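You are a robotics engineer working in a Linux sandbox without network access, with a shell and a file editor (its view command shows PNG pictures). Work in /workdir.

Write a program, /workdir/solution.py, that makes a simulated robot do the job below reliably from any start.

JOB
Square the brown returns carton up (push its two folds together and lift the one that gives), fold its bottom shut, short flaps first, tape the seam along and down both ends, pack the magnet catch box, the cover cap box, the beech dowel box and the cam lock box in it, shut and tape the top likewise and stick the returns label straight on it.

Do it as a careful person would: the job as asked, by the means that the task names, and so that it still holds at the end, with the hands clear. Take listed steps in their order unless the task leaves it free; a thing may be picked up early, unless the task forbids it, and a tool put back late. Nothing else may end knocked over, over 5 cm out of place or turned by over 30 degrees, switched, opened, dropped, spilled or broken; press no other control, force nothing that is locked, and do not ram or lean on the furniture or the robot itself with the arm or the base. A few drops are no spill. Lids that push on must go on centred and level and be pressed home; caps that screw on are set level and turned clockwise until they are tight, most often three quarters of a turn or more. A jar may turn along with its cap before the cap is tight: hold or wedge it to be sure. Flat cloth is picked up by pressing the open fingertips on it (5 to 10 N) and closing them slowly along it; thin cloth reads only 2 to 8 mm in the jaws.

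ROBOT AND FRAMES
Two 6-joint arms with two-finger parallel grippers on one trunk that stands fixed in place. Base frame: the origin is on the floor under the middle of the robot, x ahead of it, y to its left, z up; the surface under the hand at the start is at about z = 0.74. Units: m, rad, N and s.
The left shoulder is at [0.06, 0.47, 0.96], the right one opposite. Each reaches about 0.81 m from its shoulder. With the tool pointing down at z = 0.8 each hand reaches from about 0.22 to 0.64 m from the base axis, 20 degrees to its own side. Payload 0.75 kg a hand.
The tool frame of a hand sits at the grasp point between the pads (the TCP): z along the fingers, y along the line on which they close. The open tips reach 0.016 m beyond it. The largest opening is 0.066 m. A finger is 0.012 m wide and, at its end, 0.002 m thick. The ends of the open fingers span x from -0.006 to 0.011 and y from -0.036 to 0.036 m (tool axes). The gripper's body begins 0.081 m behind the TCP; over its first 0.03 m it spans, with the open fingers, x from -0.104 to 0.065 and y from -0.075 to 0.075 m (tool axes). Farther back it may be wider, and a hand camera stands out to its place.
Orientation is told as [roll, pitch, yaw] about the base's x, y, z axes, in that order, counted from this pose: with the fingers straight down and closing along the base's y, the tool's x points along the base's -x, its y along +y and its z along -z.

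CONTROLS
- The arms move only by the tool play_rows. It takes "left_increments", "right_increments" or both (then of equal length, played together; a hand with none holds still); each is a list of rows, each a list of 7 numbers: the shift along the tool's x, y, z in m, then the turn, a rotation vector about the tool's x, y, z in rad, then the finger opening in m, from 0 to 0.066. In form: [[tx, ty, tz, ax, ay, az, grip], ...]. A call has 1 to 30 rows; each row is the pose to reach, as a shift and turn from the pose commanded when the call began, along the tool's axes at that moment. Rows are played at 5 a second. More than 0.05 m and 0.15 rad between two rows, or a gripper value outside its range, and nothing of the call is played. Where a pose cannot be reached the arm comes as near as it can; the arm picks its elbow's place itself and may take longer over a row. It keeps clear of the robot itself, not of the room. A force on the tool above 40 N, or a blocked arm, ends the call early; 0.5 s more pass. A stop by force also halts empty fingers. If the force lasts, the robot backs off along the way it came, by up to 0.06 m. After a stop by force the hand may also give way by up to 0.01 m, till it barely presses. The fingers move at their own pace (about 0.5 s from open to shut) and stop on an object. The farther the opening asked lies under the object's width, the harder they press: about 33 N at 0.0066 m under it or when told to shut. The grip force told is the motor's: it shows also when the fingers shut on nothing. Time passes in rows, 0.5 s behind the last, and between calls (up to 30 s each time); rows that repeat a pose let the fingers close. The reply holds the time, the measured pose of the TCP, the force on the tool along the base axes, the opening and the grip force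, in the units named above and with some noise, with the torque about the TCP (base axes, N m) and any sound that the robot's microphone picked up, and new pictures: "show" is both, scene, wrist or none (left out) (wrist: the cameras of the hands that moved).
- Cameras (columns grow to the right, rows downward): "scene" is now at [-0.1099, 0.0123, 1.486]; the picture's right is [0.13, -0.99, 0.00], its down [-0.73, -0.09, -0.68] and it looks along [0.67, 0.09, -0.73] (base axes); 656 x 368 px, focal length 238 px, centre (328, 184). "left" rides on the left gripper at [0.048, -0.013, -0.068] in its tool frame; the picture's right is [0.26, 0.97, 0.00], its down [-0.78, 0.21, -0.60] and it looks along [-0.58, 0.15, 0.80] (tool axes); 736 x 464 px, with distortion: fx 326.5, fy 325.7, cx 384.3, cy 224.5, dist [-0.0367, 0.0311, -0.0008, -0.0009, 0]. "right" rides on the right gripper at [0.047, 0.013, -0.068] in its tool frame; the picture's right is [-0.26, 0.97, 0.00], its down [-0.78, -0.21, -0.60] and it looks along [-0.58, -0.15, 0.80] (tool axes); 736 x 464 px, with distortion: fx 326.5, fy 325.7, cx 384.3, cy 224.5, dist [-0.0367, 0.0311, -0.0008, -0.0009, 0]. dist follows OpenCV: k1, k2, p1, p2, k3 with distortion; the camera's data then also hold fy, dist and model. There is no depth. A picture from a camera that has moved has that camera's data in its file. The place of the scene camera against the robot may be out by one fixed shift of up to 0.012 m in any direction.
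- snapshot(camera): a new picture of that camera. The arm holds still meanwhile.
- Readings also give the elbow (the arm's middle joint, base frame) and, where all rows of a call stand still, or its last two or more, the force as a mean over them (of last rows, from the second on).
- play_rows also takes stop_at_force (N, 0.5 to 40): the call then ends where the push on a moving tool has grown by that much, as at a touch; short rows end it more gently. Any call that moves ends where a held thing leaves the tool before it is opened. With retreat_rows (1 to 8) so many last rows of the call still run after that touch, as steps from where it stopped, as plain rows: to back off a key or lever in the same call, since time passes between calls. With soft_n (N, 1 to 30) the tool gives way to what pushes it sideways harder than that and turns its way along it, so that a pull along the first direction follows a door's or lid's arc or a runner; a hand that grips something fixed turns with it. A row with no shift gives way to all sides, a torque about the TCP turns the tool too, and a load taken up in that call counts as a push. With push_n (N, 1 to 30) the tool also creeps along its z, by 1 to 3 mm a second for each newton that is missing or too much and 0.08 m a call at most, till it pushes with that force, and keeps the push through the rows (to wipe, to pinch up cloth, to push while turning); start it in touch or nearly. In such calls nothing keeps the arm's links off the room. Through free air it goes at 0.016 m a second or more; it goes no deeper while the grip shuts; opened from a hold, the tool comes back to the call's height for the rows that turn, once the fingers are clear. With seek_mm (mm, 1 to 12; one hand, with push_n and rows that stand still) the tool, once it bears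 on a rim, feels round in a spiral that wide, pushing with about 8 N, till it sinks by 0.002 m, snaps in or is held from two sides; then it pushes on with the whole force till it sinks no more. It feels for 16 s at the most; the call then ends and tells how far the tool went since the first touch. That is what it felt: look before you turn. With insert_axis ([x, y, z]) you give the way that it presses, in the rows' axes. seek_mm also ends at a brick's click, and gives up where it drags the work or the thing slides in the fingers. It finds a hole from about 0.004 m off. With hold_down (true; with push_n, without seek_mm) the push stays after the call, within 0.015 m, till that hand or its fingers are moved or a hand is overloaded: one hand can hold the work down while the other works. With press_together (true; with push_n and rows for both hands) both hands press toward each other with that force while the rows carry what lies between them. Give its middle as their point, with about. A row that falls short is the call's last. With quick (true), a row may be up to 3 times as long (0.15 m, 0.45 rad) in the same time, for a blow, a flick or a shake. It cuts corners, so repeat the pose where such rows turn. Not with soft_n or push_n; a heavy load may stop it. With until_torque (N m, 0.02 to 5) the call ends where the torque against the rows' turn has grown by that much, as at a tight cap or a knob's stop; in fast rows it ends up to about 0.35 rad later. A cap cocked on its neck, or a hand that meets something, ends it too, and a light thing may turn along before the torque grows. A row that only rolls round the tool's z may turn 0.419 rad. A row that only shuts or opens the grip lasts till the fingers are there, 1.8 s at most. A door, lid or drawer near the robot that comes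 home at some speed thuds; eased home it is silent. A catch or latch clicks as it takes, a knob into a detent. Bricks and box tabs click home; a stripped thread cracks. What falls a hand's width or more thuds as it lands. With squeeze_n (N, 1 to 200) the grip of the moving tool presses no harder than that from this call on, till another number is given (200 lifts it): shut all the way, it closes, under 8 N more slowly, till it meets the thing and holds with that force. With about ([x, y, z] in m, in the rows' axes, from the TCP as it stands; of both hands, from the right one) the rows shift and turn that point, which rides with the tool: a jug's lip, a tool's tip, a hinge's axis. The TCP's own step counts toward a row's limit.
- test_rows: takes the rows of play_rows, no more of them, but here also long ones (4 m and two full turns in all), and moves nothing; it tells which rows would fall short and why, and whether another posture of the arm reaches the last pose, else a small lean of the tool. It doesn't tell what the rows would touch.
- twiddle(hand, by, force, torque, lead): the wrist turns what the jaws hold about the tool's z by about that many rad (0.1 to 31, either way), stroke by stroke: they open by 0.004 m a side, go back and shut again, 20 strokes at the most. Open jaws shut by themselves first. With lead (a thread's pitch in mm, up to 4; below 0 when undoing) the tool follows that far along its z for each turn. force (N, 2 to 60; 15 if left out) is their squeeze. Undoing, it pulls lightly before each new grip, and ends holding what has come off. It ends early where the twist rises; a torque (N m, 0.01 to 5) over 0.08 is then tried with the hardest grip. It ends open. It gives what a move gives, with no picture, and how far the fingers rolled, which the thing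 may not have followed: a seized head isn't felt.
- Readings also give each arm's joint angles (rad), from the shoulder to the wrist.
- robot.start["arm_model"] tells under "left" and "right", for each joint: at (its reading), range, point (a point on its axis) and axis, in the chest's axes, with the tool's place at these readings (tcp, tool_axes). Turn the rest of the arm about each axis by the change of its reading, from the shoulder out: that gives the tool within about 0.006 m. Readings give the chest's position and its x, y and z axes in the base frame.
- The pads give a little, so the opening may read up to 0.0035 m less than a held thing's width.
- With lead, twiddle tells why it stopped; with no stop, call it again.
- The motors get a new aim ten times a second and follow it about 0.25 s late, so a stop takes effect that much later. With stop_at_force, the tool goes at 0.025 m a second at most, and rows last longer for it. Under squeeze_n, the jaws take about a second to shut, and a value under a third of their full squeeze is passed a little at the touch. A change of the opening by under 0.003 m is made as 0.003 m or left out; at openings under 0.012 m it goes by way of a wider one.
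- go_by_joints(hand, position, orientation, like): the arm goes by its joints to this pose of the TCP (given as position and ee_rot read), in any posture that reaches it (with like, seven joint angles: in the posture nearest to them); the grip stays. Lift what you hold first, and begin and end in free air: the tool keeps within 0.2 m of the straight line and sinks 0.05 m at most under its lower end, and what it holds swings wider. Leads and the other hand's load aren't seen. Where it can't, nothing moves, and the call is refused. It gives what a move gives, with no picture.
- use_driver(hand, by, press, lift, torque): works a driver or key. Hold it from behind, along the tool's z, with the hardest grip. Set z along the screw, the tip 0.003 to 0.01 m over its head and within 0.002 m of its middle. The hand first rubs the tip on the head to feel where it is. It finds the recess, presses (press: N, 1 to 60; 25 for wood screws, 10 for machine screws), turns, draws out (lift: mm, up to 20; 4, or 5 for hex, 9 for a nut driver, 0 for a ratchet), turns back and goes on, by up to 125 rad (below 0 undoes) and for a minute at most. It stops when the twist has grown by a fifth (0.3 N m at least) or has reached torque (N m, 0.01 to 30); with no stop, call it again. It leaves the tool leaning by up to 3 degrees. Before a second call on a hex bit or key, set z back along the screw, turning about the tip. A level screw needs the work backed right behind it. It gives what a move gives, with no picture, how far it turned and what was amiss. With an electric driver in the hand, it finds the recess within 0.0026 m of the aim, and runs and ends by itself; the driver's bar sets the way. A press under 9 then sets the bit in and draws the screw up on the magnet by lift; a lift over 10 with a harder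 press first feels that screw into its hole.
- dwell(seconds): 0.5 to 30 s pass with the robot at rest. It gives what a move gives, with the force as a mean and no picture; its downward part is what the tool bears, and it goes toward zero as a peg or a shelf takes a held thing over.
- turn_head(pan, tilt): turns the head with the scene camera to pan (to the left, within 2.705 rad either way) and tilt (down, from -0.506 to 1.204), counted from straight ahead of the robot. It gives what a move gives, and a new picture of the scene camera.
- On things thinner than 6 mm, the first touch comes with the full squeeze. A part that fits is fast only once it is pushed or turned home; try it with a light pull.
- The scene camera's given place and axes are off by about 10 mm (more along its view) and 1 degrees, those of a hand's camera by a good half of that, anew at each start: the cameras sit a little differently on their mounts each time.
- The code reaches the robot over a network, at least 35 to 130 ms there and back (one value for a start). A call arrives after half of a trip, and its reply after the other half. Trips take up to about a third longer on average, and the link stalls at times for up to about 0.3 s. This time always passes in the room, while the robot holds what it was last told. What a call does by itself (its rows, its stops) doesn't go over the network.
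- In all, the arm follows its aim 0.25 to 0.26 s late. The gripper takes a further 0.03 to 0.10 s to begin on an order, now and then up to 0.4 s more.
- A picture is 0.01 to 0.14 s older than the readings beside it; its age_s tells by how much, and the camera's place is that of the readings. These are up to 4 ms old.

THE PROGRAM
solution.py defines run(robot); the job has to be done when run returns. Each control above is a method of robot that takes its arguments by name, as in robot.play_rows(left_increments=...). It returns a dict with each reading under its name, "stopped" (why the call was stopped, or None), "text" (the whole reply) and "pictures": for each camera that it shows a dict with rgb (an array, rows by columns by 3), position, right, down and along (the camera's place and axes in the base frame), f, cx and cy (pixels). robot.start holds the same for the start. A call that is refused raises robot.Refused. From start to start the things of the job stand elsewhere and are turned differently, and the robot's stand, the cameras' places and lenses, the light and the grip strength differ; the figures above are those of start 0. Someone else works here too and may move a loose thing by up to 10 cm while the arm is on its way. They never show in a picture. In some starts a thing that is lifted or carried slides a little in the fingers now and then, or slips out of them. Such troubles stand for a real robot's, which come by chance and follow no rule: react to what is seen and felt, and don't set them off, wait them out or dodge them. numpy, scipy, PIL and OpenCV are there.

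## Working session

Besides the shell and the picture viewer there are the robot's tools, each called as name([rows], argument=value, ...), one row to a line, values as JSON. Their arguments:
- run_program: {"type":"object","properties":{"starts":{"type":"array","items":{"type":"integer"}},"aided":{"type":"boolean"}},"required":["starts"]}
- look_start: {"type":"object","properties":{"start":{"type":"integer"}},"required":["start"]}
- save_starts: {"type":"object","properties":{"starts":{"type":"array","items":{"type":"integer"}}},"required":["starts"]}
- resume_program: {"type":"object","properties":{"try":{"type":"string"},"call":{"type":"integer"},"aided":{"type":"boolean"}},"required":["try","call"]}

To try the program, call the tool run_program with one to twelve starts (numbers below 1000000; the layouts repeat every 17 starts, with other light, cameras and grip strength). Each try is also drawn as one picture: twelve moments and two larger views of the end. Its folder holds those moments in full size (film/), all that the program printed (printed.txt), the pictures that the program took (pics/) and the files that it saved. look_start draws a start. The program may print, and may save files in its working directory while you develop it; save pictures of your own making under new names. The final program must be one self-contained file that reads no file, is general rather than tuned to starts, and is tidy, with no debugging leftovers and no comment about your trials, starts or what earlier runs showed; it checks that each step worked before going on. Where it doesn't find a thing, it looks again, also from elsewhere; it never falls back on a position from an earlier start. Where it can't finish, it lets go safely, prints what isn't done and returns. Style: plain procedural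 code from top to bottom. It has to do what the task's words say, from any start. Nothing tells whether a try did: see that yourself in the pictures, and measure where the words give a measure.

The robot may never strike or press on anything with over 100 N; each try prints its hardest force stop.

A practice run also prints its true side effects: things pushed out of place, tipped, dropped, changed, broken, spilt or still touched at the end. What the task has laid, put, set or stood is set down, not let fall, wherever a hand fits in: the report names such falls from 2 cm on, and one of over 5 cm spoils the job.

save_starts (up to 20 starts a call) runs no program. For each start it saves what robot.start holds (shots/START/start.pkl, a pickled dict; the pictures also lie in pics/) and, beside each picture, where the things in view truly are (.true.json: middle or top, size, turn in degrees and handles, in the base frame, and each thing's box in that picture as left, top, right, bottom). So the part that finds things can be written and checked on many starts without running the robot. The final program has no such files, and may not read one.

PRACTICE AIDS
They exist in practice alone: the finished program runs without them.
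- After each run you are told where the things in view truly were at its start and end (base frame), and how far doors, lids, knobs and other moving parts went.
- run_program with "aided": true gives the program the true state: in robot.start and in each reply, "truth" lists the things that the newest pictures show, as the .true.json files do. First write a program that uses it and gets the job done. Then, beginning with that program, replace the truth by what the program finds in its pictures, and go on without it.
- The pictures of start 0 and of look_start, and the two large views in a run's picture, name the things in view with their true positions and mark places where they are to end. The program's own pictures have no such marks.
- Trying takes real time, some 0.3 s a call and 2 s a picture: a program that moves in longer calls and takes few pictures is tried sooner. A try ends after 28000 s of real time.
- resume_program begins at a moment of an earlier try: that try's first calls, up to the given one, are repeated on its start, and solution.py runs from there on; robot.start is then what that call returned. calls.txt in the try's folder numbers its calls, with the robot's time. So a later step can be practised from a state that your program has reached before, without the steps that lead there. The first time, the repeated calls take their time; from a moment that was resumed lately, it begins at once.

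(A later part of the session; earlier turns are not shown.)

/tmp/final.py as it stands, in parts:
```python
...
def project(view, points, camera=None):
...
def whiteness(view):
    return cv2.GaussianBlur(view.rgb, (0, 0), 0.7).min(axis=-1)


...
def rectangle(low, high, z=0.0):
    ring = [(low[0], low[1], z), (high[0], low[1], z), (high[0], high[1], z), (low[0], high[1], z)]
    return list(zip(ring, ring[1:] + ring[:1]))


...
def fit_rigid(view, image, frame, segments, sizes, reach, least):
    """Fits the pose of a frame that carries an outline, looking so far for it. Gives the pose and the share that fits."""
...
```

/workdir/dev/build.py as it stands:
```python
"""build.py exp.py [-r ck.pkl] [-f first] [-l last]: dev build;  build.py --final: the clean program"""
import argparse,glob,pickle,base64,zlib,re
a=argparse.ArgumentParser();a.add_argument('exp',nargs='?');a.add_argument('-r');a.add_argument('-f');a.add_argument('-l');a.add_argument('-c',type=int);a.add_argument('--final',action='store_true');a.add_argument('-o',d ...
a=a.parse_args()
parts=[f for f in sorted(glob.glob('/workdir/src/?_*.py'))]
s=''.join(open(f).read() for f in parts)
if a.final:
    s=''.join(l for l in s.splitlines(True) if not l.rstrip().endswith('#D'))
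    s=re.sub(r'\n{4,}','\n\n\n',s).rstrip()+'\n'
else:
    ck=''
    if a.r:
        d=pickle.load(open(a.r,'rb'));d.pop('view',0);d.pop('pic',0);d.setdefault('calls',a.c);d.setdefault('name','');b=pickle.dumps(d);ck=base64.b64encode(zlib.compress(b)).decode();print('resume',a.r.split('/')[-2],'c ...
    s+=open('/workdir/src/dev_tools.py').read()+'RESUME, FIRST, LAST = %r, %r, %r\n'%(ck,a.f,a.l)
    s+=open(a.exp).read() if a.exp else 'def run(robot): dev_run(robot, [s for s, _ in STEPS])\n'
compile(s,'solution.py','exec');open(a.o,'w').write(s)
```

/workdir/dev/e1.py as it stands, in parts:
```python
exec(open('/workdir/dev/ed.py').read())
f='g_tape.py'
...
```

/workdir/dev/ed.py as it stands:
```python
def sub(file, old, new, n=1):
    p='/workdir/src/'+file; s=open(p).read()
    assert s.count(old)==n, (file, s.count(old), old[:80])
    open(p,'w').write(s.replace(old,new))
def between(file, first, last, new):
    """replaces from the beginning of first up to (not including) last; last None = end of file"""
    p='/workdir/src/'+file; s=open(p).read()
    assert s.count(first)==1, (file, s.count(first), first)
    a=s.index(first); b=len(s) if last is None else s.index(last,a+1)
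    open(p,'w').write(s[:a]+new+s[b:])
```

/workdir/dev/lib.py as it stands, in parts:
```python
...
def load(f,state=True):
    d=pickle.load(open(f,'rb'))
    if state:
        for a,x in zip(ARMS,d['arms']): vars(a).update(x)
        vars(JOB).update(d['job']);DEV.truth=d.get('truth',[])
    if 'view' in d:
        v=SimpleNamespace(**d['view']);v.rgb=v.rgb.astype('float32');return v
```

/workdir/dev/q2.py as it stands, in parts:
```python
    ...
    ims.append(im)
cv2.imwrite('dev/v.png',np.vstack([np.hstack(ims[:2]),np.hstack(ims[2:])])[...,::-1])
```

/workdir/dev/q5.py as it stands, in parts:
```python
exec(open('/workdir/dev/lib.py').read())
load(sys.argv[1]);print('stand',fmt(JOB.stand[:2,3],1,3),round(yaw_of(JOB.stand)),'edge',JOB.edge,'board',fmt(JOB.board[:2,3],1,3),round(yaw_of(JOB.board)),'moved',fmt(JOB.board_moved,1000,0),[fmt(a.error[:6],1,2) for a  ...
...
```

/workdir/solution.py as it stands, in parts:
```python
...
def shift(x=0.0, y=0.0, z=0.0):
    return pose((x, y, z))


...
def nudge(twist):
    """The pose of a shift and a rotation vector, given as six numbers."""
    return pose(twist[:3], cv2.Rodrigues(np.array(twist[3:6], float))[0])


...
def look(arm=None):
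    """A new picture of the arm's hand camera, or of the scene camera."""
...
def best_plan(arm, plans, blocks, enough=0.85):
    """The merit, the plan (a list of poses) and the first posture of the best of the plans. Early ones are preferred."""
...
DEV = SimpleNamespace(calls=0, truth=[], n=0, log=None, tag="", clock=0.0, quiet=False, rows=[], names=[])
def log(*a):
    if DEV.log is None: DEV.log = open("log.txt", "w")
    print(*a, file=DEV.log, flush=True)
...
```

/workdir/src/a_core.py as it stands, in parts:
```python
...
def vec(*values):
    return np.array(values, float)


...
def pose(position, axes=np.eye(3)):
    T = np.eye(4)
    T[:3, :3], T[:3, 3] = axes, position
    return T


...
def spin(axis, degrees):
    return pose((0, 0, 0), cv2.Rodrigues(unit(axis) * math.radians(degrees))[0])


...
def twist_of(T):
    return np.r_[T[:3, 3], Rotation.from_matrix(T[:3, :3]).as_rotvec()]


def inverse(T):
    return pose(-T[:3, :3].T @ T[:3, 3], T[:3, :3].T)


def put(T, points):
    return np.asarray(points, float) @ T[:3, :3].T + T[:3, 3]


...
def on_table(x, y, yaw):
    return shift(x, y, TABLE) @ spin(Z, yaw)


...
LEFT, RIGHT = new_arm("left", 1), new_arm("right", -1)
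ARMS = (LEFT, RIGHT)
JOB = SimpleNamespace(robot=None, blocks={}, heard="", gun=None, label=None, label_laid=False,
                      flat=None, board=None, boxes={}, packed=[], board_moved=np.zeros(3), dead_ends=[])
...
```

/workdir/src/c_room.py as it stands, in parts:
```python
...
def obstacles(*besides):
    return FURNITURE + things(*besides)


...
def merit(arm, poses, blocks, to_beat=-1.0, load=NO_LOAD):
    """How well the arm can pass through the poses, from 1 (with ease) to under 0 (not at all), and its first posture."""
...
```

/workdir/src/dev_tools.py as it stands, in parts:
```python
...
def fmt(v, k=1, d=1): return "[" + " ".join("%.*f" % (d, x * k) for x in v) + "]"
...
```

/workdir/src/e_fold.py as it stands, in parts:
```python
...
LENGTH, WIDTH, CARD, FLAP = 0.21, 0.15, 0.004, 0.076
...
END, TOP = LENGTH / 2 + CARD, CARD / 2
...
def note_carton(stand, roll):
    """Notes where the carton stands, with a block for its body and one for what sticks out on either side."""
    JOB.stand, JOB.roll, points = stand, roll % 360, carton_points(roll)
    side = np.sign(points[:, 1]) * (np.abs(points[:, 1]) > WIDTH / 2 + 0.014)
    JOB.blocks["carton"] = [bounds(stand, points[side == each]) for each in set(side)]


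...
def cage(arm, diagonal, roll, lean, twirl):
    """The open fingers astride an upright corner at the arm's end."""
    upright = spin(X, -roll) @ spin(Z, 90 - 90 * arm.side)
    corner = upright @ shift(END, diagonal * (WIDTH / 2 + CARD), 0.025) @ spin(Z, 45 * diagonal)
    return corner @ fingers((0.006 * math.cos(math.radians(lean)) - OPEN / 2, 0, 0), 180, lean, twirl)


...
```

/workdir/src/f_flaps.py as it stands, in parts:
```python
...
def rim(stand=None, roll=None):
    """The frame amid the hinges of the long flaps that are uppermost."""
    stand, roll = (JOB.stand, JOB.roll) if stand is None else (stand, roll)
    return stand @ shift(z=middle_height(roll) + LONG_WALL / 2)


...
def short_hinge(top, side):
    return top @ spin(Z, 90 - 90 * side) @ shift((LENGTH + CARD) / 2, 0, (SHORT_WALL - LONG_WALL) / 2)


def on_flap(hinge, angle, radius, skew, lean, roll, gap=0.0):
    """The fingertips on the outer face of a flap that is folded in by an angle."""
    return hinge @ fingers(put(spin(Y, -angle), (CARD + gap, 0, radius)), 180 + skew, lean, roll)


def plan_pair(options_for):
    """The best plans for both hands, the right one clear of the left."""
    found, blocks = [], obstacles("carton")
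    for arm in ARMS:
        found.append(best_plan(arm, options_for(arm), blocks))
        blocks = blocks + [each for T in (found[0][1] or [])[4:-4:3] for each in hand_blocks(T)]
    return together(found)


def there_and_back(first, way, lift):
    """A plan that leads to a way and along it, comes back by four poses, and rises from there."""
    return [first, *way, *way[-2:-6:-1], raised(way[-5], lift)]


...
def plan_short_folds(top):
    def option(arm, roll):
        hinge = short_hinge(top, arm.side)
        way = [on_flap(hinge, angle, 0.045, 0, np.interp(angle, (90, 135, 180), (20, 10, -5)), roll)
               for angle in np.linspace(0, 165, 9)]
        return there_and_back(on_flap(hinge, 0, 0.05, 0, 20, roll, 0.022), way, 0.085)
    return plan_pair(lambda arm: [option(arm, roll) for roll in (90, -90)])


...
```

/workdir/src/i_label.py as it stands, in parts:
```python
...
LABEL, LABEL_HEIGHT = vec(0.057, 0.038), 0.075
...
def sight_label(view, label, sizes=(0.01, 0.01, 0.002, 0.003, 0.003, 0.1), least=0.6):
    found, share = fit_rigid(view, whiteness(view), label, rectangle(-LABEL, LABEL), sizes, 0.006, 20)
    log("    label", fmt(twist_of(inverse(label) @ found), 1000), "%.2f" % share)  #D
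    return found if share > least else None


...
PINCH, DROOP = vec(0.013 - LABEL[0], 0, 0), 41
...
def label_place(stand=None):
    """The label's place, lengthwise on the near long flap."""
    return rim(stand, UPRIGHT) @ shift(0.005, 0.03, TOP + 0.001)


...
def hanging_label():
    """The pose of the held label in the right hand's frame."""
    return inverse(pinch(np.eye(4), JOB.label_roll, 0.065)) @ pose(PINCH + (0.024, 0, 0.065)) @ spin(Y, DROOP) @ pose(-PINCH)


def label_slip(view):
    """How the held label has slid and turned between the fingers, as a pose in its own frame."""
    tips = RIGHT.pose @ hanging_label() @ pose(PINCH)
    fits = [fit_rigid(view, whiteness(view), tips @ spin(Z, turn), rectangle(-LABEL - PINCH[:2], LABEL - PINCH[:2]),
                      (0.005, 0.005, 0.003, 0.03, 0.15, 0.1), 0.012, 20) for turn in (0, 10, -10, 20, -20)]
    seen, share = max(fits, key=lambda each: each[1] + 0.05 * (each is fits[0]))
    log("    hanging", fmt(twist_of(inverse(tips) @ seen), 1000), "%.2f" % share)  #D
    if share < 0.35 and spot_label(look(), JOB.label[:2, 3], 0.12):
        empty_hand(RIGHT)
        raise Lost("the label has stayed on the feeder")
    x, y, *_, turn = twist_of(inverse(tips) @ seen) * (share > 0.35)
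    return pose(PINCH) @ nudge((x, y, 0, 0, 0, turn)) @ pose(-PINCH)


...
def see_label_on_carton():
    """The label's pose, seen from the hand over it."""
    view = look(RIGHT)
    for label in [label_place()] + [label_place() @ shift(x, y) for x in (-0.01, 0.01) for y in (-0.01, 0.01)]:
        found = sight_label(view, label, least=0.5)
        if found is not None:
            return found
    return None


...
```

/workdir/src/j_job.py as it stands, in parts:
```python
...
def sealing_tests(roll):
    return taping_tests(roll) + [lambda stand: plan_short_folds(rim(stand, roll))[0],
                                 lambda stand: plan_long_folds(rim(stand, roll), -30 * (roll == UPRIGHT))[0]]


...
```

```bash
cd /workdir; cat src/c_room.py; cat dev/lib.py
```

```text
# ---------------------------------------------------------------- room to move

def block(frame, low, high):
    """A box between two corners given in a frame."""
    low, high = np.asarray(low, float), np.asarray(high, float)
    return inverse(frame @ pose((low + high) / 2)), np.abs(high - low) / 2


def corners(low, high, count=2):
    return np.stack(np.meshgrid(*np.linspace(low, high, count).T, indexing="ij"), -1).reshape(-1, 3)


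def skin(low, high, spacing=0.03):
    """Points on the faces of a box, no farther apart than the spacing."""
    points = np.stack(np.meshgrid(*(np.linspace(a, b, 1 + math.ceil((b - a) / spacing - 0.01)) for a, b in zip(low, high))), -1)
    return points[np.any((points == low) | (points == high), axis=-1)]


def bounds(frame, points):
    return block(frame, points.min(axis=0), points.max(axis=0))


def distance(points, blocks):
    """From the nearest of the points to the blocks, up to a tenth of a metre; negative inside."""
    low, high, nearest = points.min(axis=0), points.max(axis=0), 0.1
    for frame, half in blocks:
        if np.max(np.abs(put(frame, (low + high) / 2)) - np.abs(frame[:3, :3]) @ (high - low) / 2 - half) < nearest:
            beyond = np.abs(frame[:3, :3] @ points.T + frame[:3, 3:]) - half[:, None]
            nearest = min(nearest, np.min(np.sqrt(np.sum(np.maximum(beyond, 0) ** 2, axis=0)) + np.minimum(beyond.max(axis=0), 0)))
    return nearest


# The rail, the motor, the wrist and the two cameras, in the tool's frame.
HAND_PARTS = [((-0.022, -0.075, -0.105), (0.022, 0.075, -0.081)), ((-0.03, -0.03, -0.14), (0.03, 0.03, -0.105)),
              ((-0.03, -0.03, -0.23), (0.03, 0.03, -0.14)), ((-0.104, -0.025, -0.145), (-0.03, 0.025, -0.105)),
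              ((0.03, -0.03, -0.095), (0.065, 0.03, -0.07))]
HAND_POINTS = np.concatenate([skin(*part) for part in HAND_PARTS])
BONE_PARTS, BONE_GIRTH = np.repeat(np.linspace(0, 1, 7), 6)[:, None], np.tile(0.035 * np.r_[np.eye(3), -np.eye(3)], (7, 1))
PLATFORM = block(np.eye(4), (-1.0, -2.0, 0.0), (0.195, 2.0, 0.81))
FURNITURE = [PLATFORM, block(np.eye(4), (0.0, -2.0, 0.0), (2.0, 2.0, TABLE)), block(np.eye(4), (-1.0, -0.2, 0.0), (-0.04, 0.2, 2.0))]


def finger_points(opening):
    """Points round the fingers, which grow wider and thicker toward the hand."""
    levels = ((TIP, 0.006, 0.002), (-0.002, 0.012, 0.01), (-0.02, 0.017, 0.018), (-0.038, 0.022, 0.026),
              (-0.055, 0.027, 0.033), (-0.07, 0.027, 0.033))
    return np.array([(x, side * (opening / 2 + y), z) for z, wide, thick in levels for side in (1, -1)
                     for x, y in ((-wide, 0), (-wide, thick), (0, thick), (wide, thick), (wide, 0))])


def arm_points(arm, q):
    """Points round the hand's body and the forearm, without the fingers."""
    joints, _, T = chain(arm, q + arm.error[:6])
    return np.concatenate([put(T, HAND_POINTS), joints[2] + BONE_PARTS * (joints[3] - joints[2]) + BONE_GIRTH])


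def hand_blocks(T):
    return [block(T, low, high) for low, high in HAND_PARTS]


def things(*besides):
    return [each for name, blocks in JOB.blocks.items() if name not in besides for each in blocks]


def obstacles(*besides):
    return FURNITURE + things(*besides)


def room_for(points, poses):
    """How well points of the carton keep clear of other things at all the poses, as a merit."""
    return distance(np.concatenate([put(T, points) for T in poses]), [PLATFORM] + things("carton")) / 0.015


def merit(arm, poses, blocks, to_beat=-1.0, load=NO_LOAD):
    """How well the arm can pass through the poses, from 1 (with ease) to under 0 (not at all), and its first posture."""
    choices, best = [postures(arm, T) for T in poses], (-math.inf, [None])
    for way in range(2 * all(choices)):
        path = np.array([each[way] for each in choices])
        if np.abs(np.diff(path, axis=0)).max(initial=0) < 1.2:
            ease = min(1.0, (leeway(path) - 0.03) / 0.3, (np.abs(path[:, 4] + arm.error[4]).min() - 0.08) / 0.25)
            best = max(best, (ease, path), key=lambda each: each[0])
    score, path = best
    if score > to_beat and any(other is arm and np.abs(path[0] - q).max() < 0.1 for other, q in JOB.dead_ends):
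        score = -math.inf
    if score > to_beat:
        score = min(score, (MOST_BURDEN - max(burden(arm, q, load) for q in path[np.argsort(path[:, 1])[-3:]])) / 0.8)
    if score > to_beat:
        points = np.concatenate([arm_points(arm, q) for q in path])
        score = min(score, (distance(points, blocks) - 0.003) / 0.025)
        if score > to_beat and distance(points, [PLATFORM]) < 0.06:
            as_read = np.concatenate([put(chain(arm, q)[2], HAND_POINTS) for q in path])
            score = min(score, (distance(as_read, [PLATFORM]) - 0.02) / 0.02)
    return score, path[0]


def best_plan(arm, plans, blocks, enough=0.85):
    """The merit, the plan (a list of poses) and the first posture of the best of the plans. Early ones are preferred."""
    best = (-math.inf, None, None)
    for plan in plans:
        to_beat = best[0] + 0.1 * (best[0] > 0)
        score, posture = merit(arm, plan, blocks, max(to_beat, 0))
        if score > to_beat:
            best = (score, plan, posture)
        if best[0] > enough:
            break
    return best


def choose(arm, plans, blocks, what):
    score, plan, posture = best_plan(arm, plans, blocks)
    log("   choose", arm.name, what, round(score, 2), [p is plan for p in plans].index(True) if plan else None)  #D
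    if score <= 0:
        raise Trouble(f"the {arm.name} arm finds no way to {what}")
    return plan, posture


def raised(T, height):
    return shift(z=height) @ T


def arm_blocks(arm):
    """Blocks round an arm's hand, its forearm and what it holds."""
    joints, axes, T = chain(arm, arm.q + arm.error[:6])
    along = unit(joints[3] - joints[2])
    forearm = pose(joints[2], np.column_stack([np.cross(axes[2], along), axes[2], along]))
    blocks = hand_blocks(T) + [block(forearm, (-0.035, -0.035, 0), (0.035, 0.035, FOREARM))]
    return blocks + ([bounds(T, arm.held)] if len(arm.held) else [])


def clearance(arm, q, blocks):
    reaching = put(tool_at(arm, q), np.r_[finger_points(max(arm.grip, arm.width)), arm.held])
    return distance(np.r_[arm_points(arm, q), reaching], blocks)


def ways_out(arm, q):
    """A posture, and postures that have the tool higher or farther back."""
    T = tool_at(arm, q)
    inward = unit((arm.shoulder - T[:3, 3]) * (1, 1, 0))
    found = [posture_near(arm, pose(up * Z + back * inward) @ T @ shift(z=-behind), q)
             for up, back, behind in ((0.06, 0, 0), (0, 0, 0.07), (0.13, 0.02, 0), (0.07, 0, 0.07), (0.2, 0.06, 0))]
    found += [q + np.r_[change, 0, 0, 0] for change in ((0, -0.25, 0), (0, -0.5, 0), (0, -0.8, 0), (0, -0.55, 0.25),
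                                                        (0.25, -0.45, 0), (-0.25, -0.45, 0), (0, -0.3, -0.4))]
    return [q] + [each for each in found if each is not None and leeway(each) > 0.03 and wrist_reach(each) > 0.09]


def route(arm, goal):
    """The shortest list of postures that leads to the goal clear of everything."""
    blocks, start, known = obstacles() + arm_blocks(RIGHT if arm is LEFT else LEFT), arm.q, {}
    ends = [(clearance(arm, q, blocks), q) for q in (start, goal)]

    def spare(first, last):
        """The least clearance on a leg, beyond what is wanted there. Narrow places are looked at more closely."""
        leg = id(first), id(last)
        path, k = [] if leg in known else joint_path([first, last], 0.025), 0
        while k < len(path):
            room = clearance(arm, path[k], blocks)
            wanted = min(0.03, *(end_room + 0.06 * np.abs(path[k] - end).max() for end_room, end in ends))
            known[leg] = min(known.get(leg, math.inf), room - wanted)
            k += max(1, int(room / 0.017))
        return known[leg]

    outs, ins = ways_out(arm, start), ways_out(arm, goal)
    ways = [[start, first, last, goal] for first in outs for last in ins]
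    best = (-math.inf, None)
    for way in sorted(ways, key=lambda way: np.linalg.norm(np.diff(way, axis=0) * (2, 2, 1.5, 1, 1, 0.5), axis=1).sum()):
        least = min(spare(*way[:2]), spare(*way[2:]))
        if least > best[0]:
            best = max(best, (min(least, spare(*way[1:3])), way), key=lambda each: each[0])
        if best[0] > -0.003:
            break
    stops = [q for before, q in zip(best[1], best[1][1:]) if q is not before]
    if len(stops) > 1 or best[0] < -0.003: log("    route", len(stops), round(best[0], 3), np.round([e[0] for e in ends], 3))  #D
    if best[0] < -0.018:
        JOB.dead_ends.append((arm, goal))
        raise Trouble(f"the {arm.name} arm finds no free way")
    return stops


def swing(arm, T, posture=None):
    """Goes to a pose through free air."""
    q = best_posture(arm, [T])[1] if posture is None else posture
    if q is None or leeway(q) < 0:
        raise Trouble(f"the {arm.name} arm cannot reach {T[:3, 3].round(3)}")
    follow(arm, route(arm, q))


def parked(arm):
    return fingers((0.27, 0.42 * arm.side, 1.06), -20 * arm.side, 20)


def park(*arms):
    """Takes the arms out of the scene camera's view."""
    for arm in arms:
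        if np.linalg.norm(twist_of(inverse(parked(arm)) @ arm.goal)) > 0.02:
            swing(arm, parked(arm))
            go_by_joints(arm, arm.aim)


def best_place(preferred, tests):
    """The merit and the place on the table near a preferred one at which the worst of the tests comes out best."""
    moves = [(x, y, turn) for x in np.arange(-4, 5) * 0.015 for y in np.arange(-7, 8) * 0.02 for turn in range(-21, 22, 7)]
    costs = np.linalg.norm(np.multiply(moves, (5.0, 3.0, 0.018)), axis=1)
    best, tests = (-0.5, -math.inf, None), list(tests)
    for cost, (x, y, turn) in sorted(zip(costs, moves)):
        place, score = shift(x, y) @ preferred @ spin(Z, turn), 0.5
        if score - cost <= best[0]:
            break
        for test in tests:
            score = min(score, test(place))
            if score <= max(0, best[0] + cost):
                tests.insert(0, tests.pop(tests.index(test)))
                break
        else:
            best = (score - cost, score, place)
    return best[1:]
"""exec this to get the program's functions offline"""
import glob,pickle,sys
exec(''.join(open(f).read() for f in sorted(glob.glob('/workdir/src/?_*.py')))+open('/workdir/src/dev_tools.py').read())
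DEV.log=sys.stdout
def load(f,state=True):
    d=pickle.load(open(f,'rb'))
    if state:
        for a,x in zip(ARMS,d['arms']): vars(a).update(x)
        vars(JOB).update(d['job']);DEV.truth=d.get('truth',[])
    if 'view' in d:
        v=SimpleNamespace(**d['view']);v.rgb=v.rgb.astype('float32');return v
```

```bash
cd /workdir; awk '/^== /{on=($2=="turn_upside_down")} on' runs/092_start155/log.txt | grep -E "^    [0-9]+ [lr] " | sed -n 9,26p | cut -c1-100; echo; awk '/^== /{on=($2=="turn_upside_down")} on' runs/092_start170/log.txt | grep -E "^    [0-9]+ [lr] " | sed -n 9,24p | cut -c1-100; for s in 141 161 168 170 173 177 179 180 181 183 186; do awk '/^== /{on=($2=="turn_upside_down"||$2=="fold_shut")} on' runs/092_start$s/log.txt | grep -E "carton r180" | sed -n '1p;3p' | awk '{printf "%s %s %s skew %s ERR %s %s | ", $3,$4,$5,$7,$16,$17}'; echo; done
```

```text
    174 l p[0.397 0.051 0.893] e[-1.0 -2.5 6.7] r[-0.5 -1.4 -0.6] f[-3 6 5] w65.8 q[0.6 0.6 2.0 -1.0
    174 r p[0.435 -0.161 0.890] e[-1.4 1.6 4.0] r[0.2 -1.1 0.4] f[-7 -9 7] w65.8 q[0.2 0.7 1.7 -1.6 
    175 l p[0.401 0.052 0.886] e[2.9 -2.2 11.6] r[-1.2 -1.9 -0.1] f[-9 12 9] w65.5 q[0.6 0.6 2.0 -1.
    175 r p[0.438 -0.162 0.880] e[1.6 0.7 5.8] r[0.7 -1.5 -0.1] f[-7 -11 8] w65.6 q[0.2 0.7 1.7 -1.6
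    176 l p[0.401 0.052 0.879] e[2.2 -1.8 3.9] r[-0.5 -0.9 -0.2] f[-4 1 3] w66.0 q[0.6 0.6 2.0 -1.0 
    176 r p[0.437 -0.161 0.877] e[0.6 1.3 2.3] r[0.3 -0.9 0.3] f[-2 -1 2] w66.0 q[0.2 0.8 1.7 -1.6 -
    177 l p[0.394 0.076 0.884] e[-0.3 0.5 -0.5] r[0.3 -0.1 -0.3] f[6 -3 -7] w66.0 q[0.5 0.6 2.1 -1.0
    177 r p[0.439 -0.184 0.884] e[-1.0 0.2 -0.8] r[-0.3 0.0 0.1] f[8 2 -5] w66.0 q[0.2 0.7 1.7 -1.6 
    178 l p[0.269 0.420 1.058] e[-0.8 -0.1 -2.1] r[0.2 0.3 0.0] f[4 -2 2] w66.0 q[0.2 -0.7 2.2 0.0 1
    180 r p[0.275 -0.422 1.060] e[4.5 -2.3 -0.0] r[-0.4 -0.5 -0.4] f[4 1 2] w66.0 q[0.1 -0.7 2.2 0.1
    181 r p[0.270 -0.421 1.059] e[0.3 -0.7 -1.1] r[-0.0 0.1 -0.0] f[6 0 3] w66.0 q[0.1 -0.7 2.2 0.1 
    184 l p[0.268 0.420 1.057] e[-0.3 0.1 -0.7] r[0.1 0.1 -0.1] f[0 -2 1] w66.0 q[0.2 -0.7 2.2 0.0 1
    184 r p[0.269 -0.419 1.058] e[-0.8 0.5 -0.9] r[-0.0 0.2 0.1] f[0 0 1] w66.0 q[0.1 -0.7 2.2 0.1 1
    185 l p[0.254 0.425 1.146] e[-2.2 0.5 0.6] r[0.2 -0.1 -0.3] f[-4 0 -6] w66.0 q[0.2 -0.7 1.9 0.0 
    186 r p[0.256 -0.426 1.147] e[-1.2 -1.0 0.2] r[-0.0 -0.1 -0.3] f[-3 -1 -7] w66.0 q[0.1 -0.7 1.9 
    187 l p[0.270 0.420 1.060] e[-0.4 0.1 -0.1] r[0.2 0.2 -0.1] f[4 1 4] w66.0 q[0.2 -0.7 2.2 0.0 1.
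    189 r p[0.269 -0.421 1.058] e[-0.7 -1.3 -1.5] r[-0.2 0.5 0.0] f[5 -1 5] w66.0 q[0.1 -0.7 2.2 0.1
    192 l p[0.423 0.081 0.874] e[0.3 -0.2 2.0] r[-0.1 -0.3 -0.3] f[-6 3 5] w66.0 q[0.5 0.6 2.0 -1.0 

    158 l p[0.398 0.053 0.874] e[-0.3 -0.9 0.1] r[0.6 -0.4 -0.2] f[-8 11 3] w65.9 q[0.6 0.7 1.9 -1.0
    158 r p[0.436 -0.161 0.877] e[-0.2 1.4 2.0] r[0.1 -0.3 0.3] f[-5 -9 4] w65.9 q[0.2 0.9 1.6 1.5 1
    159 l p[0.399 0.053 0.875] e[1.1 -0.7 1.0] r[-0.0 -0.5 -0.2] f[-3 1 4] w65.9 q[0.6 0.7 1.9 -1.0 
    159 r p[0.438 -0.162 0.876] e[1.0 -0.2 1.6] r[0.0 -0.7 0.3] f[-3 -1 2] w65.9 q[0.2 0.9 1.6 1.5 1
    160 l p[0.395 0.075 0.882] e[0.4 -0.0 -2.5] r[0.2 -0.1 -0.1] f[7 -4 -7] w65.9 q[0.5 0.7 2.0 -1.1
    160 r p[0.440 -0.184 0.884] e[-0.1 0.3 -0.1] r[-0.3 -0.1 0.2] f[7 2 -6] w65.9 q[0.2 0.8 1.6 1.5 
    161 l p[0.270 0.420 1.059] e[-0.0 0.1 -1.3] r[0.1 0.6 0.3] f[5 -2 3] w65.9 q[0.2 -0.7 2.2 0.1 1.
    163 r p[0.269 -0.420 1.059] e[-0.7 0.4 -1.2] r[-0.2 0.3 0.2] f[4 0 6] w65.9 q[0.2 -0.7 2.2 0.1 1
(0.378 -0.040 93.4) skew -1.2 ERR [5.0 2.6] | (0.380 -0.047 134.0) skew -4.5 ERR [4.9 3.4] | 
(0.394 -0.057 99.9) skew -1.3 ERR [10.0 3.2] | (0.386 -0.049 132.8) skew -5.7 ERR [9.5 2.9] | 
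(0.379 -0.062 94.1) skew -2.7 ERR [6.0 -4.2] | (0.384 -0.050 133.8) skew -6.5 ERR [5.6 -2.3] | 
(0.396 -0.056 101.0) skew -5.9 ERR [0.3 0.7] | (0.384 -0.049 133.7) skew -8.1 ERR [0.5 0.5] | 
(0.374 -0.040 101.0) skew -0.3 ERR [-0.4 1.4] | (0.381 -0.049 134.8) skew -3.9 ERR [-0.5 0.9] | 
(0.374 -0.059 94.7) skew -0.9 ERR [1.4 3.9] | (0.383 -0.049 133.5) skew -5.7 ERR [1.6 2.4] | 
(0.394 -0.058 99.3) skew -0.8 ERR [4.9 -2.6] | (0.383 -0.051 132.7) skew -4.9 ERR [4.9 -2.2] | 
(0.399 0.008 108.6) skew -4.6 ERR [4.7 4.3] | (0.378 -0.043 132.2) skew -8.1 ERR [2.5 3.1] | 
(0.395 -0.057 99.4) skew -1.0 ERR [-1.2 4.9] | (0.382 -0.048 134.8) skew -5.6 ERR [-1.4 3.7] | 
(0.392 -0.057 101.2) skew -1.0 ERR [8.9 0.8] | (0.385 -0.049 132.6) skew -4.7 ERR [9.5 0.8] | 
(0.393 -0.059 100.5) skew -0.2 ERR [4.3 1.2] | (0.385 -0.050 133.9) skew -4.7 ERR [4.2 1.2] | 
```

```bash
cd /workdir; cat > dev/lb9.py <<'E'
exec(open('/workdir/dev/lib.py').read())
ims=[]
for s in sys.argv[1:]:
    f=sorted(glob.glob('runs/%s/v*l_stick_label.pkl'%s))[-1]
    view=load(f)
    tips = RIGHT.pose @ hanging_label() @ pose(PINCH)
    im=np.clip(view.rgb,0,255).astype('uint8')[:,:,::-1].copy()
    print(s,JOB.label_roll)
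    def draw(T,c):
        lo,hi=-LABEL-PINCH[:2],LABEL-PINCH[:2]
        P=project(view,put(T,np.array([(lo[0],lo[1],0),(hi[0],lo[1],0),(hi[0],hi[1],0),(lo[0],hi[1],0)])))
        cv2.polylines(im,[P.astype('int32')],True,c,1)
    best=None
    for turn in (0,10,-10,20,-20):
        seen,share=fit_rigid(view, whiteness(view), tips @ spin(Z, turn), rectangle(-LABEL - PINCH[:2], LABEL - PINCH[:2]),(0.005, 0.005, 0.003, 0.03, 0.15, 0.1), 0.012, 20)
        print('  ',turn,fmt(twist_of(inverse(tips)@seen),1000,0),round(share,2))
        if best is None or share+.05*(turn==0)>best[0]: best=(share+.05*(turn==0),seen)
    draw(tips,(0,255,0));draw(best[1],(0,0,255))
    c=project(view,put(tips,vec(.04,0,0))).astype(int)
    x,y=np.clip(c[0]-170,0,736-340),np.clip(c[1]-150,0,464-300)
    ims.append(cv2.resize(im[y:y+300,x:x+340],None,fx=1.3,fy=1.3))
cv2.imwrite('dev/v.png',np.hstack(ims))
E
python3 dev/lb9.py 092_start179 092_start161 092_start141
```

```text
092_start179 90
   0 [-17 -1 8 44 3 -5] 0.65
   10 [33 -2 13 -67 388 223] 0.26
   -10 [8 2 4 -60 150 -138] 0.37
   20 [24 15 5 0 269 172] 0.14
   -20 [3 1 2 -25 -23 -357] 0.13
092_start161 90
   0 [-16 0 4 -40 -113 -70] 0.7
   10 [33 -1 10 -131 313 215] 0.4
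   -10 [-16 1 4 -45 -113 -76] 0.71
   20 [28 21 10 48 201 114] 0.24
   -20 [10 2 -3 -83 -20 -359] 0.14
092_start141 90
   0 [-2 -2 6 -7 13 -5] 0.78
   10 [60 -3 6 56 362 152] 0.56
   -10 [-2 -2 6 -7 12 -5] 0.78
   20 [41 18 16 46 345 190] 0.24
   -20 [11 1 -3 -93 -3 -280] 0.18
```

View /workdir/dev/v.png

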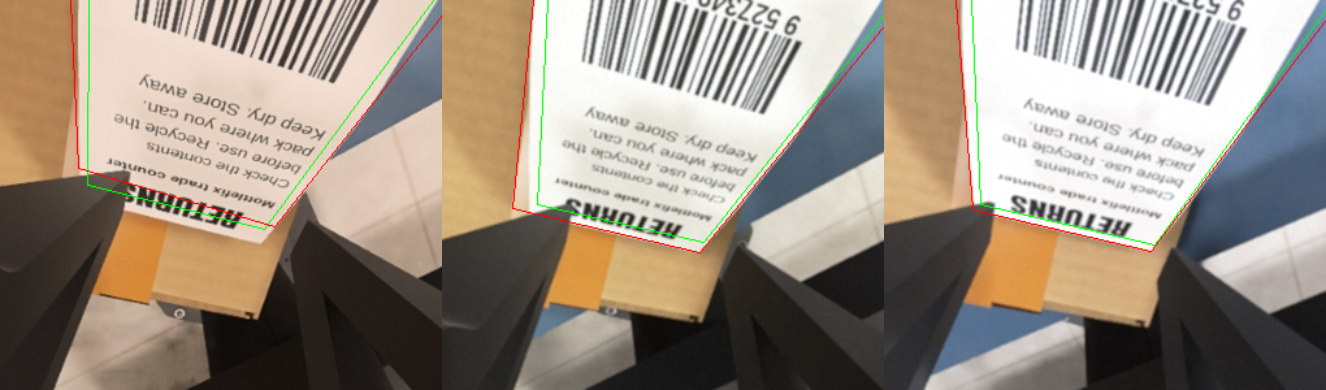

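```bash
cd /workdir; for r in 091 092; do ls -l --time-style=+%H:%M runs/${r}_start*/solution.py runs/${r}_start*/film.png | awk '{printf "%s ", $6}'; echo; done
cat > dev/lb10.py <<'E'
exec(open('/workdir/dev/lib.py').read())
import re
for d in sorted(glob.glob('runs/08[6-9]_*')+glob.glob('runs/09*')):
    try: txt=open(d+'/log.txt').read()
    except: continue
    h=re.findall(r'hanging \[(.*?)\] (\S+)',txt);l=re.findall(r'LABEL \[(.*?)\]',txt)
    fs=sorted(glob.glob(d+'/v*l_stick_label.pkl'))
    if not h or not fs: continue
    h0=np.array(h[-1][0].split(),float);l0=np.array(l[-1].split(),float) if l else np.zeros(6)*np.nan
    view=load(fs[-1]); tips = RIGHT.pose @ hanging_label() @ pose(PINCH)
    out=[]
    for sizes in ((0.001, 0.005, 0.003, 0.03, 0.15, 0.1),(0.001, 0.003, 0.003, 0.02, 0.1, 0.1)):
        fits=[fit_rigid(view, whiteness(view), tips @ spin(Z, turn), rectangle(-LABEL - PINCH[:2], LABEL - PINCH[:2]),sizes, 0.012, 20) for turn in (0,10,-10,20,-20)]
        seen, share = max(fits, key=lambda each: each[1] + 0.05 * (each is fits[0]))
        t=1000*twist_of(inverse(tips)@seen);out.append('%4.0f %4.0f %5.0f %.2f'%(t[0],t[1],t[5],share))
    print(d[5:],JOB.label_roll,'old %4.0f %4.0f %5.0f'%(h0[0],h0[1],h0[5]),'true %4.0f %5.0f'%(h0[0]+l0[0],h0[5]+l0[5]),'|',' | '.join(out))
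E
timeout 200 python3 dev/lb10.py
```

```text
00:00 03:08 00:00 03:09 00:00 03:08 00:00 03:08 00:00 03:08 00:00 03:08 00:00 03:08 00:00 03:09 00:00 03:07 00:00 03:08 00:00 03:08 00:00 03:08 
00:00 05:30 00:00 05:29 00:00 05:29 00:00 05:30 00:00 05:30 00:00 05:29 00:00 05:29 00:00 05:30 00:00 05:30 00:00 05:30 00:00 05:30 00:00 05:30 
088_start120 90 old   -3    3     4 true   -2     8 |   -1    2     7 0.79 |   -1    2     7 0.79
088_start124 90 old    1  -10   -58 true   -6     1 |    1   -9   -70 0.39 |    3   -1    32 0.34
088_start125 90 old   -0    2    17 true   -1     5 |   -0    1    17 0.46 |   -0    1    18 0.45
088_start131 90 old   -2   -2     3 true   -2     3 |   -2   -1     2 0.51 |   -2   -2     2 0.51
088_start132 90 old   -0    1     6 true   -1    10 |   -0    1     6 0.52 |   -0    1     6 0.51
088_start133 90 old   -2   -5     2 true    1    -0 |   -2   -5     3 0.51 |   -2   -5     2 0.51
088_start134 90 old   -3    1    -4 true    0     7 |   -2    1    -4 0.84 |   -2    1    -4 0.83
090_start123 90 old   -4   -1    -5 true   -5    -3 |   -2   -2    -2 0.82 |   -2   -2    -2 0.82
090_start128 90 old   -4   -3   -16 true   -1   -23 |   -2   -3   -13 0.78 |   -2   -3   -13 0.78
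090_start135 90 old    1   -2    22 true   -0     7 |    1   -3    23 0.45 |    1   -2    22 0.44
090_start136 90 old   -2   -2     6 true   -3    -1 |   -2   -2     6 0.52 |   -2   -2     6 0.52
090_start139 90 old    2   -2    14 true    3     6 |    2   -2    16 0.48 |    2   -2    16 0.48
090_start143 90 old   -3   -3   -17 true    2    -9 |   -2   -3   -16 0.80 |   -2   -3   -17 0.81
090_start146 90 old   -5   -1    16 true   -3    11 |   -4   -0     5 0.47 |   -4   -1     3 0.46
090_start149 90 old   -2   -4     6 true   -1     0 |   -1   -3     5 0.44 |   -1   -3     4 0.45
091_start121 90 old   -5   -2   -10 true   -7    -2 |   -3   -2   -11 0.85 |   -3   -2   -11 0.85
091_start127 90 old   -6   -4   -12 true   -2    12 |   -3   -4    -4 0.74 |   -3   -4    -5 0.74
091_start147 90 old    1   -1     1 true    2    -2 |    1   -1     1 0.52 |    1   -1     1 0.51
091_start154 90 old   -4    2    -2 true   -1     1 |   -1    2    -3 0.74 |   -1    2    -2 0.75
091_start157 90 old    2   -0     9 true    3     4 |    2   -0    11 0.51 |    2   -0    10 0.51
091_start159 90 old    1   -2    16 true    2     3 |    1   -2    18 0.40 |    1   -2    17 0.38
091_start165 90 old   -2   -1     3 true   -3    -2 |   -2   -1     3 0.52 |   -2   -1     3 0.52
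091_start167 90 old   -7   -1   -11 true   -3    -6 |   -6   -2    -5 0.67 |   -6   -2    -5 0.68
092_start141 90 old   -2   -2    -5 true   -1    -2 |   -1   -2    -5 0.80 |   -1   -2    -5 0.80
092_start161 90 old  -16    0   -70 true   -6    -7 |   -1   -3    -1 0.78 |   -1   -3    -0 0.78
092_start168 90 old   -2   -4     6 true   -0    -3 |   -2   -4     6 0.43 |   -2   -4     3 0.46
092_start170 90 old   -2   -3     3 true   -2   -10 |   -2   -3     3 0.46 |   -2   -3     1 0.48
092_start173 90 old   -3   -2     7 true   -2    -0 |   -3   -2     6 0.45 |   -3   -2     6 0.45
092_start177 90 old   -2    1    -8 true   -0     0 |   -1    0    -7 0.81 |   -1    1    -7 0.81
092_start179 90 old  -17   -1    -5 true  nan   nan |   -1   -1    -4 0.73 |   -1   -1    -5 0.71
092_start180 90 old    0   -4    13 true    2     4 |    0   -4    13 0.43 |    0   -4    13 0.42
092_start181 90 old    3   -5     9 true    2     4 |    2   -5    12 0.41 |    2   -5    11 0.41
092_start183 90 old    3   -0    27 true   -1     8 |    2   -0    25 0.48 |    2   -0    18 0.44
092_start186 90 old    1   -5     9 true    2    -2 |    1   -5     9 0.44 |    3   -3    -0 0.53
```

```bash
cd /workdir; cat > dev/q7.py <<'E'
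exec(open('/workdir/dev/lib.py').read())
load('runs/092_start155/ck_fold_shut.pkl')
for yaw in (120,125,130,135,138,141,144,148):
    S=on_table(0.39,-0.043,yaw); JOB.skew=-7; note_carton(S,180)
    top=rim(S,180)
    def option(arm, roll, skew):
        hinge = short_hinge(top, arm.side)
        way = [on_flap(hinge, angle, 0.045, skew, np.interp(angle, (90, 135, 180), (20, 10, -5)), roll) for angle in np.linspace(0, 165, 9)]
        return there_and_back(on_flap(hinge, 0, 0.05, skew, 20, roll, 0.022), way, 0.085)
    print(yaw,fmt([t(S) for t in sealing_tests(180)],1,2),[fmt([merit(a,option(a,r,k),obstacles('carton'))[0] for k in (0,-15,15) for r in (90,-90)],1,1) for a in ARMS])
E
python3 dev/q7.py
```

```text
120 [2.40 1.00 1.00 -0.32 1.00 0.92] ['[1.0 1.0 1.0 1.0 1.0 1.0]', '[1.0 -0.3 1.0 0.2 1.0 -0.2]']
125 [2.40 0.64 1.00 0.33 1.00 1.00] ['[1.0 1.0 1.0 1.0 1.0 1.0]', '[1.0 -0.3 1.0 -0.0 0.9 0.1]']
130 [2.40 0.99 1.00 0.96 1.00 1.00] ['[1.0 1.0 1.0 1.0 1.0 1.0]', '[1.0 -0.3 1.0 -0.2 0.2 0.2]']
135 [2.40 0.88 1.00 1.00 0.63 1.00] ['[1.0 1.0 1.0 1.0 1.0 1.0]', '[0.6 -0.2 1.0 -0.3 -inf -inf]']
138 [2.40 1.00 1.00 1.00 0.16 1.00] ['[1.0 1.0 1.0 1.0 1.0 1.0]', '[0.2 -0.1 1.0 -0.3 -inf -inf]']
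141 [2.40 1.00 1.00 1.00 -inf 1.00] ['[1.0 1.0 1.0 1.0 1.0 1.0]', '[-inf -inf 0.8 -0.3 -inf -inf]']
144 [2.40 0.92 1.00 1.00 -inf 1.00] ['[1.0 1.0 1.0 1.0 1.0 1.0]', '[-inf -inf 0.1 -0.3 -inf -inf]']
148 [2.40 1.00 1.00 1.00 -inf 1.00] ['[1.0 1.0 1.0 1.0 1.0 1.0]', '[-inf -inf -inf -inf -inf -inf]']
```

```bash
cd /workdir; cat > dev/e93.py <<'E'
exec(open('/workdir/dev/ed.py').read())
sub('i_label.py','(0.005, 0.005, 0.003, 0.03, 0.15, 0.1), 0.012, 20)','(0.001, 0.003, 0.003, 0.02, 0.1, 0.1), 0.012, 20)')
sub('i_label.py','''    x, y, *_, turn = twist_of(inverse(tips) @ seen) * (share > 0.35)
    return pose(PINCH) @ nudge((x, y, 0, 0, 0, turn)) @ pose(-PINCH)''','''    _, aside, *_, turn = twist_of(inverse(tips) @ seen) * (share > 0.35)
    return pose(PINCH) @ nudge((0, aside, 0, 0, 0, turn)) @ pose(-PINCH)''')
sub('i_label.py','"""How the held label has slid and turned between','"""How the held label has slid aside and turned between')
between('i_label.py','    view = look(RIGHT)\n    for label in [label_place()]','    return None\n','''    view = look(RIGHT)
    for x, y in [(x, y) for y in (0, -0.01, 0.01) for x in (0, -0.01, 0.01, -0.02, 0.02)]:
        found = sight_label(view, label_place() @ shift(x, y), least=0.5)
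        if found is not None:
            return found
    return None
''')
sub('f_flaps.py','def plan_pair(options_for):','def plan_pair(options_for, enough=0.85):')
sub('f_flaps.py','best_plan(arm, options_for(arm), blocks))','best_plan(arm, options_for(arm), blocks, enough))')
sub('f_flaps.py','''    def option(arm, roll):
        hinge = short_hinge(top, arm.side)
        way = [on_flap(hinge, angle, 0.045, 0, np''','''    def option(arm, skew, roll):
        hinge = short_hinge(top, arm.side)
        way = [on_flap(hinge, angle, 0.045, skew, np''')
sub('f_flaps.py','on_flap(hinge, 0, 0.05, 0, 20, roll, 0.022)','on_flap(hinge, 0, 0.05, skew, 20, roll, 0.022)')
sub('f_flaps.py','[option(arm, roll) for roll in (90, -90)])','[option(arm, skew, roll) for skew in (0, -15, -28) for roll in (90, -90)], 0.2)')
sub('e_fold.py','''    """The open fingers astride an upright corner at the arm's end."""
    upright = spin(X, -roll) @ spin(Z, 90 - 90 * arm.side)
    corner = upright @ shift(END, diagonal''','''    """The open fingers astride an upright corner at the arm's end. They follow one that has given way far inward."""
    upright = spin(X, -roll) @ spin(Z, 90 - 90 * arm.side)
    inward = max(0, -diagonal * math.cos(math.radians(roll)) * WIDTH / 2 * math.sin(math.radians(JOB.skew)) - 0.005)
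    corner = upright @ shift(END - inward, diagonal''')
E
cat dev/ed.py; python3 dev/e93.py; sed -n '/^def see_label_on_carton/,/^def press_label/p' src/i_label.py; python3 dev/q7.py | cut -c1-40; python3 dev/build.py --final; cat > dev/lint.py <<'E'
import ast,re,builtins
src=open('/workdir/solution.py').read();t=ast.parse(src)
top=set()
for n in t.body:
    if isinstance(n,(ast.FunctionDef,ast.ClassDef)): top.add(n.name)
    elif isinstance(n,(ast.Import,ast.ImportFrom)): top|={a.asname or a.name for a in n.names}
    else: top|={x.id for x in ast.walk(n) if isinstance(x,ast.Name) and isinstance(x.ctx,ast.Store)}
loads={x.id for x in ast.walk(t) if isinstance(x,ast.Name) and isinstance(x.ctx,ast.Load)}
print('unused',top-loads)
for f in t.body:
    if isinstance(f,ast.FunctionDef):
        st={x.id for x in ast.walk(f) if isinstance(x,ast.Name) and isinstance(x.ctx,ast.Store)}|{a.arg for a in ast.walk(f) if isinstance(a,ast.arg)}|{x.name for x in ast.walk(f) if isinstance(x,(ast.FunctionDef,ast.ExceptHandler)) and x is not f and x.name}
        ld={x.id for x in ast.walk(f) if isinstance(x,ast.Name) and isinstance(x.ctx,ast.Load)}
        if st-ld-{'_'}: print(f.name,'unused local',st-ld-{'_'})
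        if ld-st-top-set(dir(builtins)): print(f.name,'UNDEFINED',ld-st-top-set(dir(builtins)))
at=lambda c:{x.attr for x in ast.walk(t) if isinstance(x,ast.Attribute) and isinstance(x.ctx,c)}
print('attrs never read',at(ast.Store)-at(ast.Load))
print(len(src.splitlines()),'lines; longest',max(map(len,src.splitlines())),re.findall(r'#D|truth|DEV|pickle|open\(',src))
E
python3 dev/lint.py
```

```text
def sub(file, old, new, n=1):
    p='/workdir/src/'+file; s=open(p).read()
    assert s.count(old)==n, (file, s.count(old), old[:80])
    open(p,'w').write(s.replace(old,new))
def between(file, first, last, new):
    """replaces from the beginning of first up to (not including) last; last None = end of file"""
    p='/workdir/src/'+file; s=open(p).read()
    assert s.count(first)==1, (file, s.count(first), first)
    a=s.index(first); b=len(s) if last is None else s.index(last,a+1)
    open(p,'w').write(s[:a]+new+s[b:])
def see_label_on_carton():
    """The label's pose, seen from the hand over it."""
    view = look(RIGHT)
    for x, y in [(x, y) for y in (0, -0.01, 0.01) for x in (0, -0.01, 0.01, -0.02, 0.02)]:
        found = sight_label(view, label_place() @ shift(x, y), least=0.5)
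        if found is not None:
            return found
    return None
    return None


def press_label():
120 [2.40 1.00 1.00 -0.32 1.00 0.92] ['[
125 [2.40 0.64 1.00 0.33 1.00 1.00] ['[1
130 [2.40 0.99 1.00 0.96 1.00 1.00] ['[1
135 [2.40 0.88 1.00 1.00 0.63 1.00] ['[1
138 [2.40 1.00 1.00 1.00 1.00 1.00] ['[1
141 [2.40 1.00 1.00 1.00 0.80 1.00] ['[1
144 [2.40 0.92 1.00 1.00 1.00 1.00] ['[1
148 [2.40 1.00 1.00 1.00 0.39 1.00] ['[1
unused set()
glide unused local {'track'}
bring_gun unused local {'why'}
pack_box unused local {'why'}
persist unused local {'why'}
attrs never read set()
2803 lines; longest 153 ['open(', 'open(']
```

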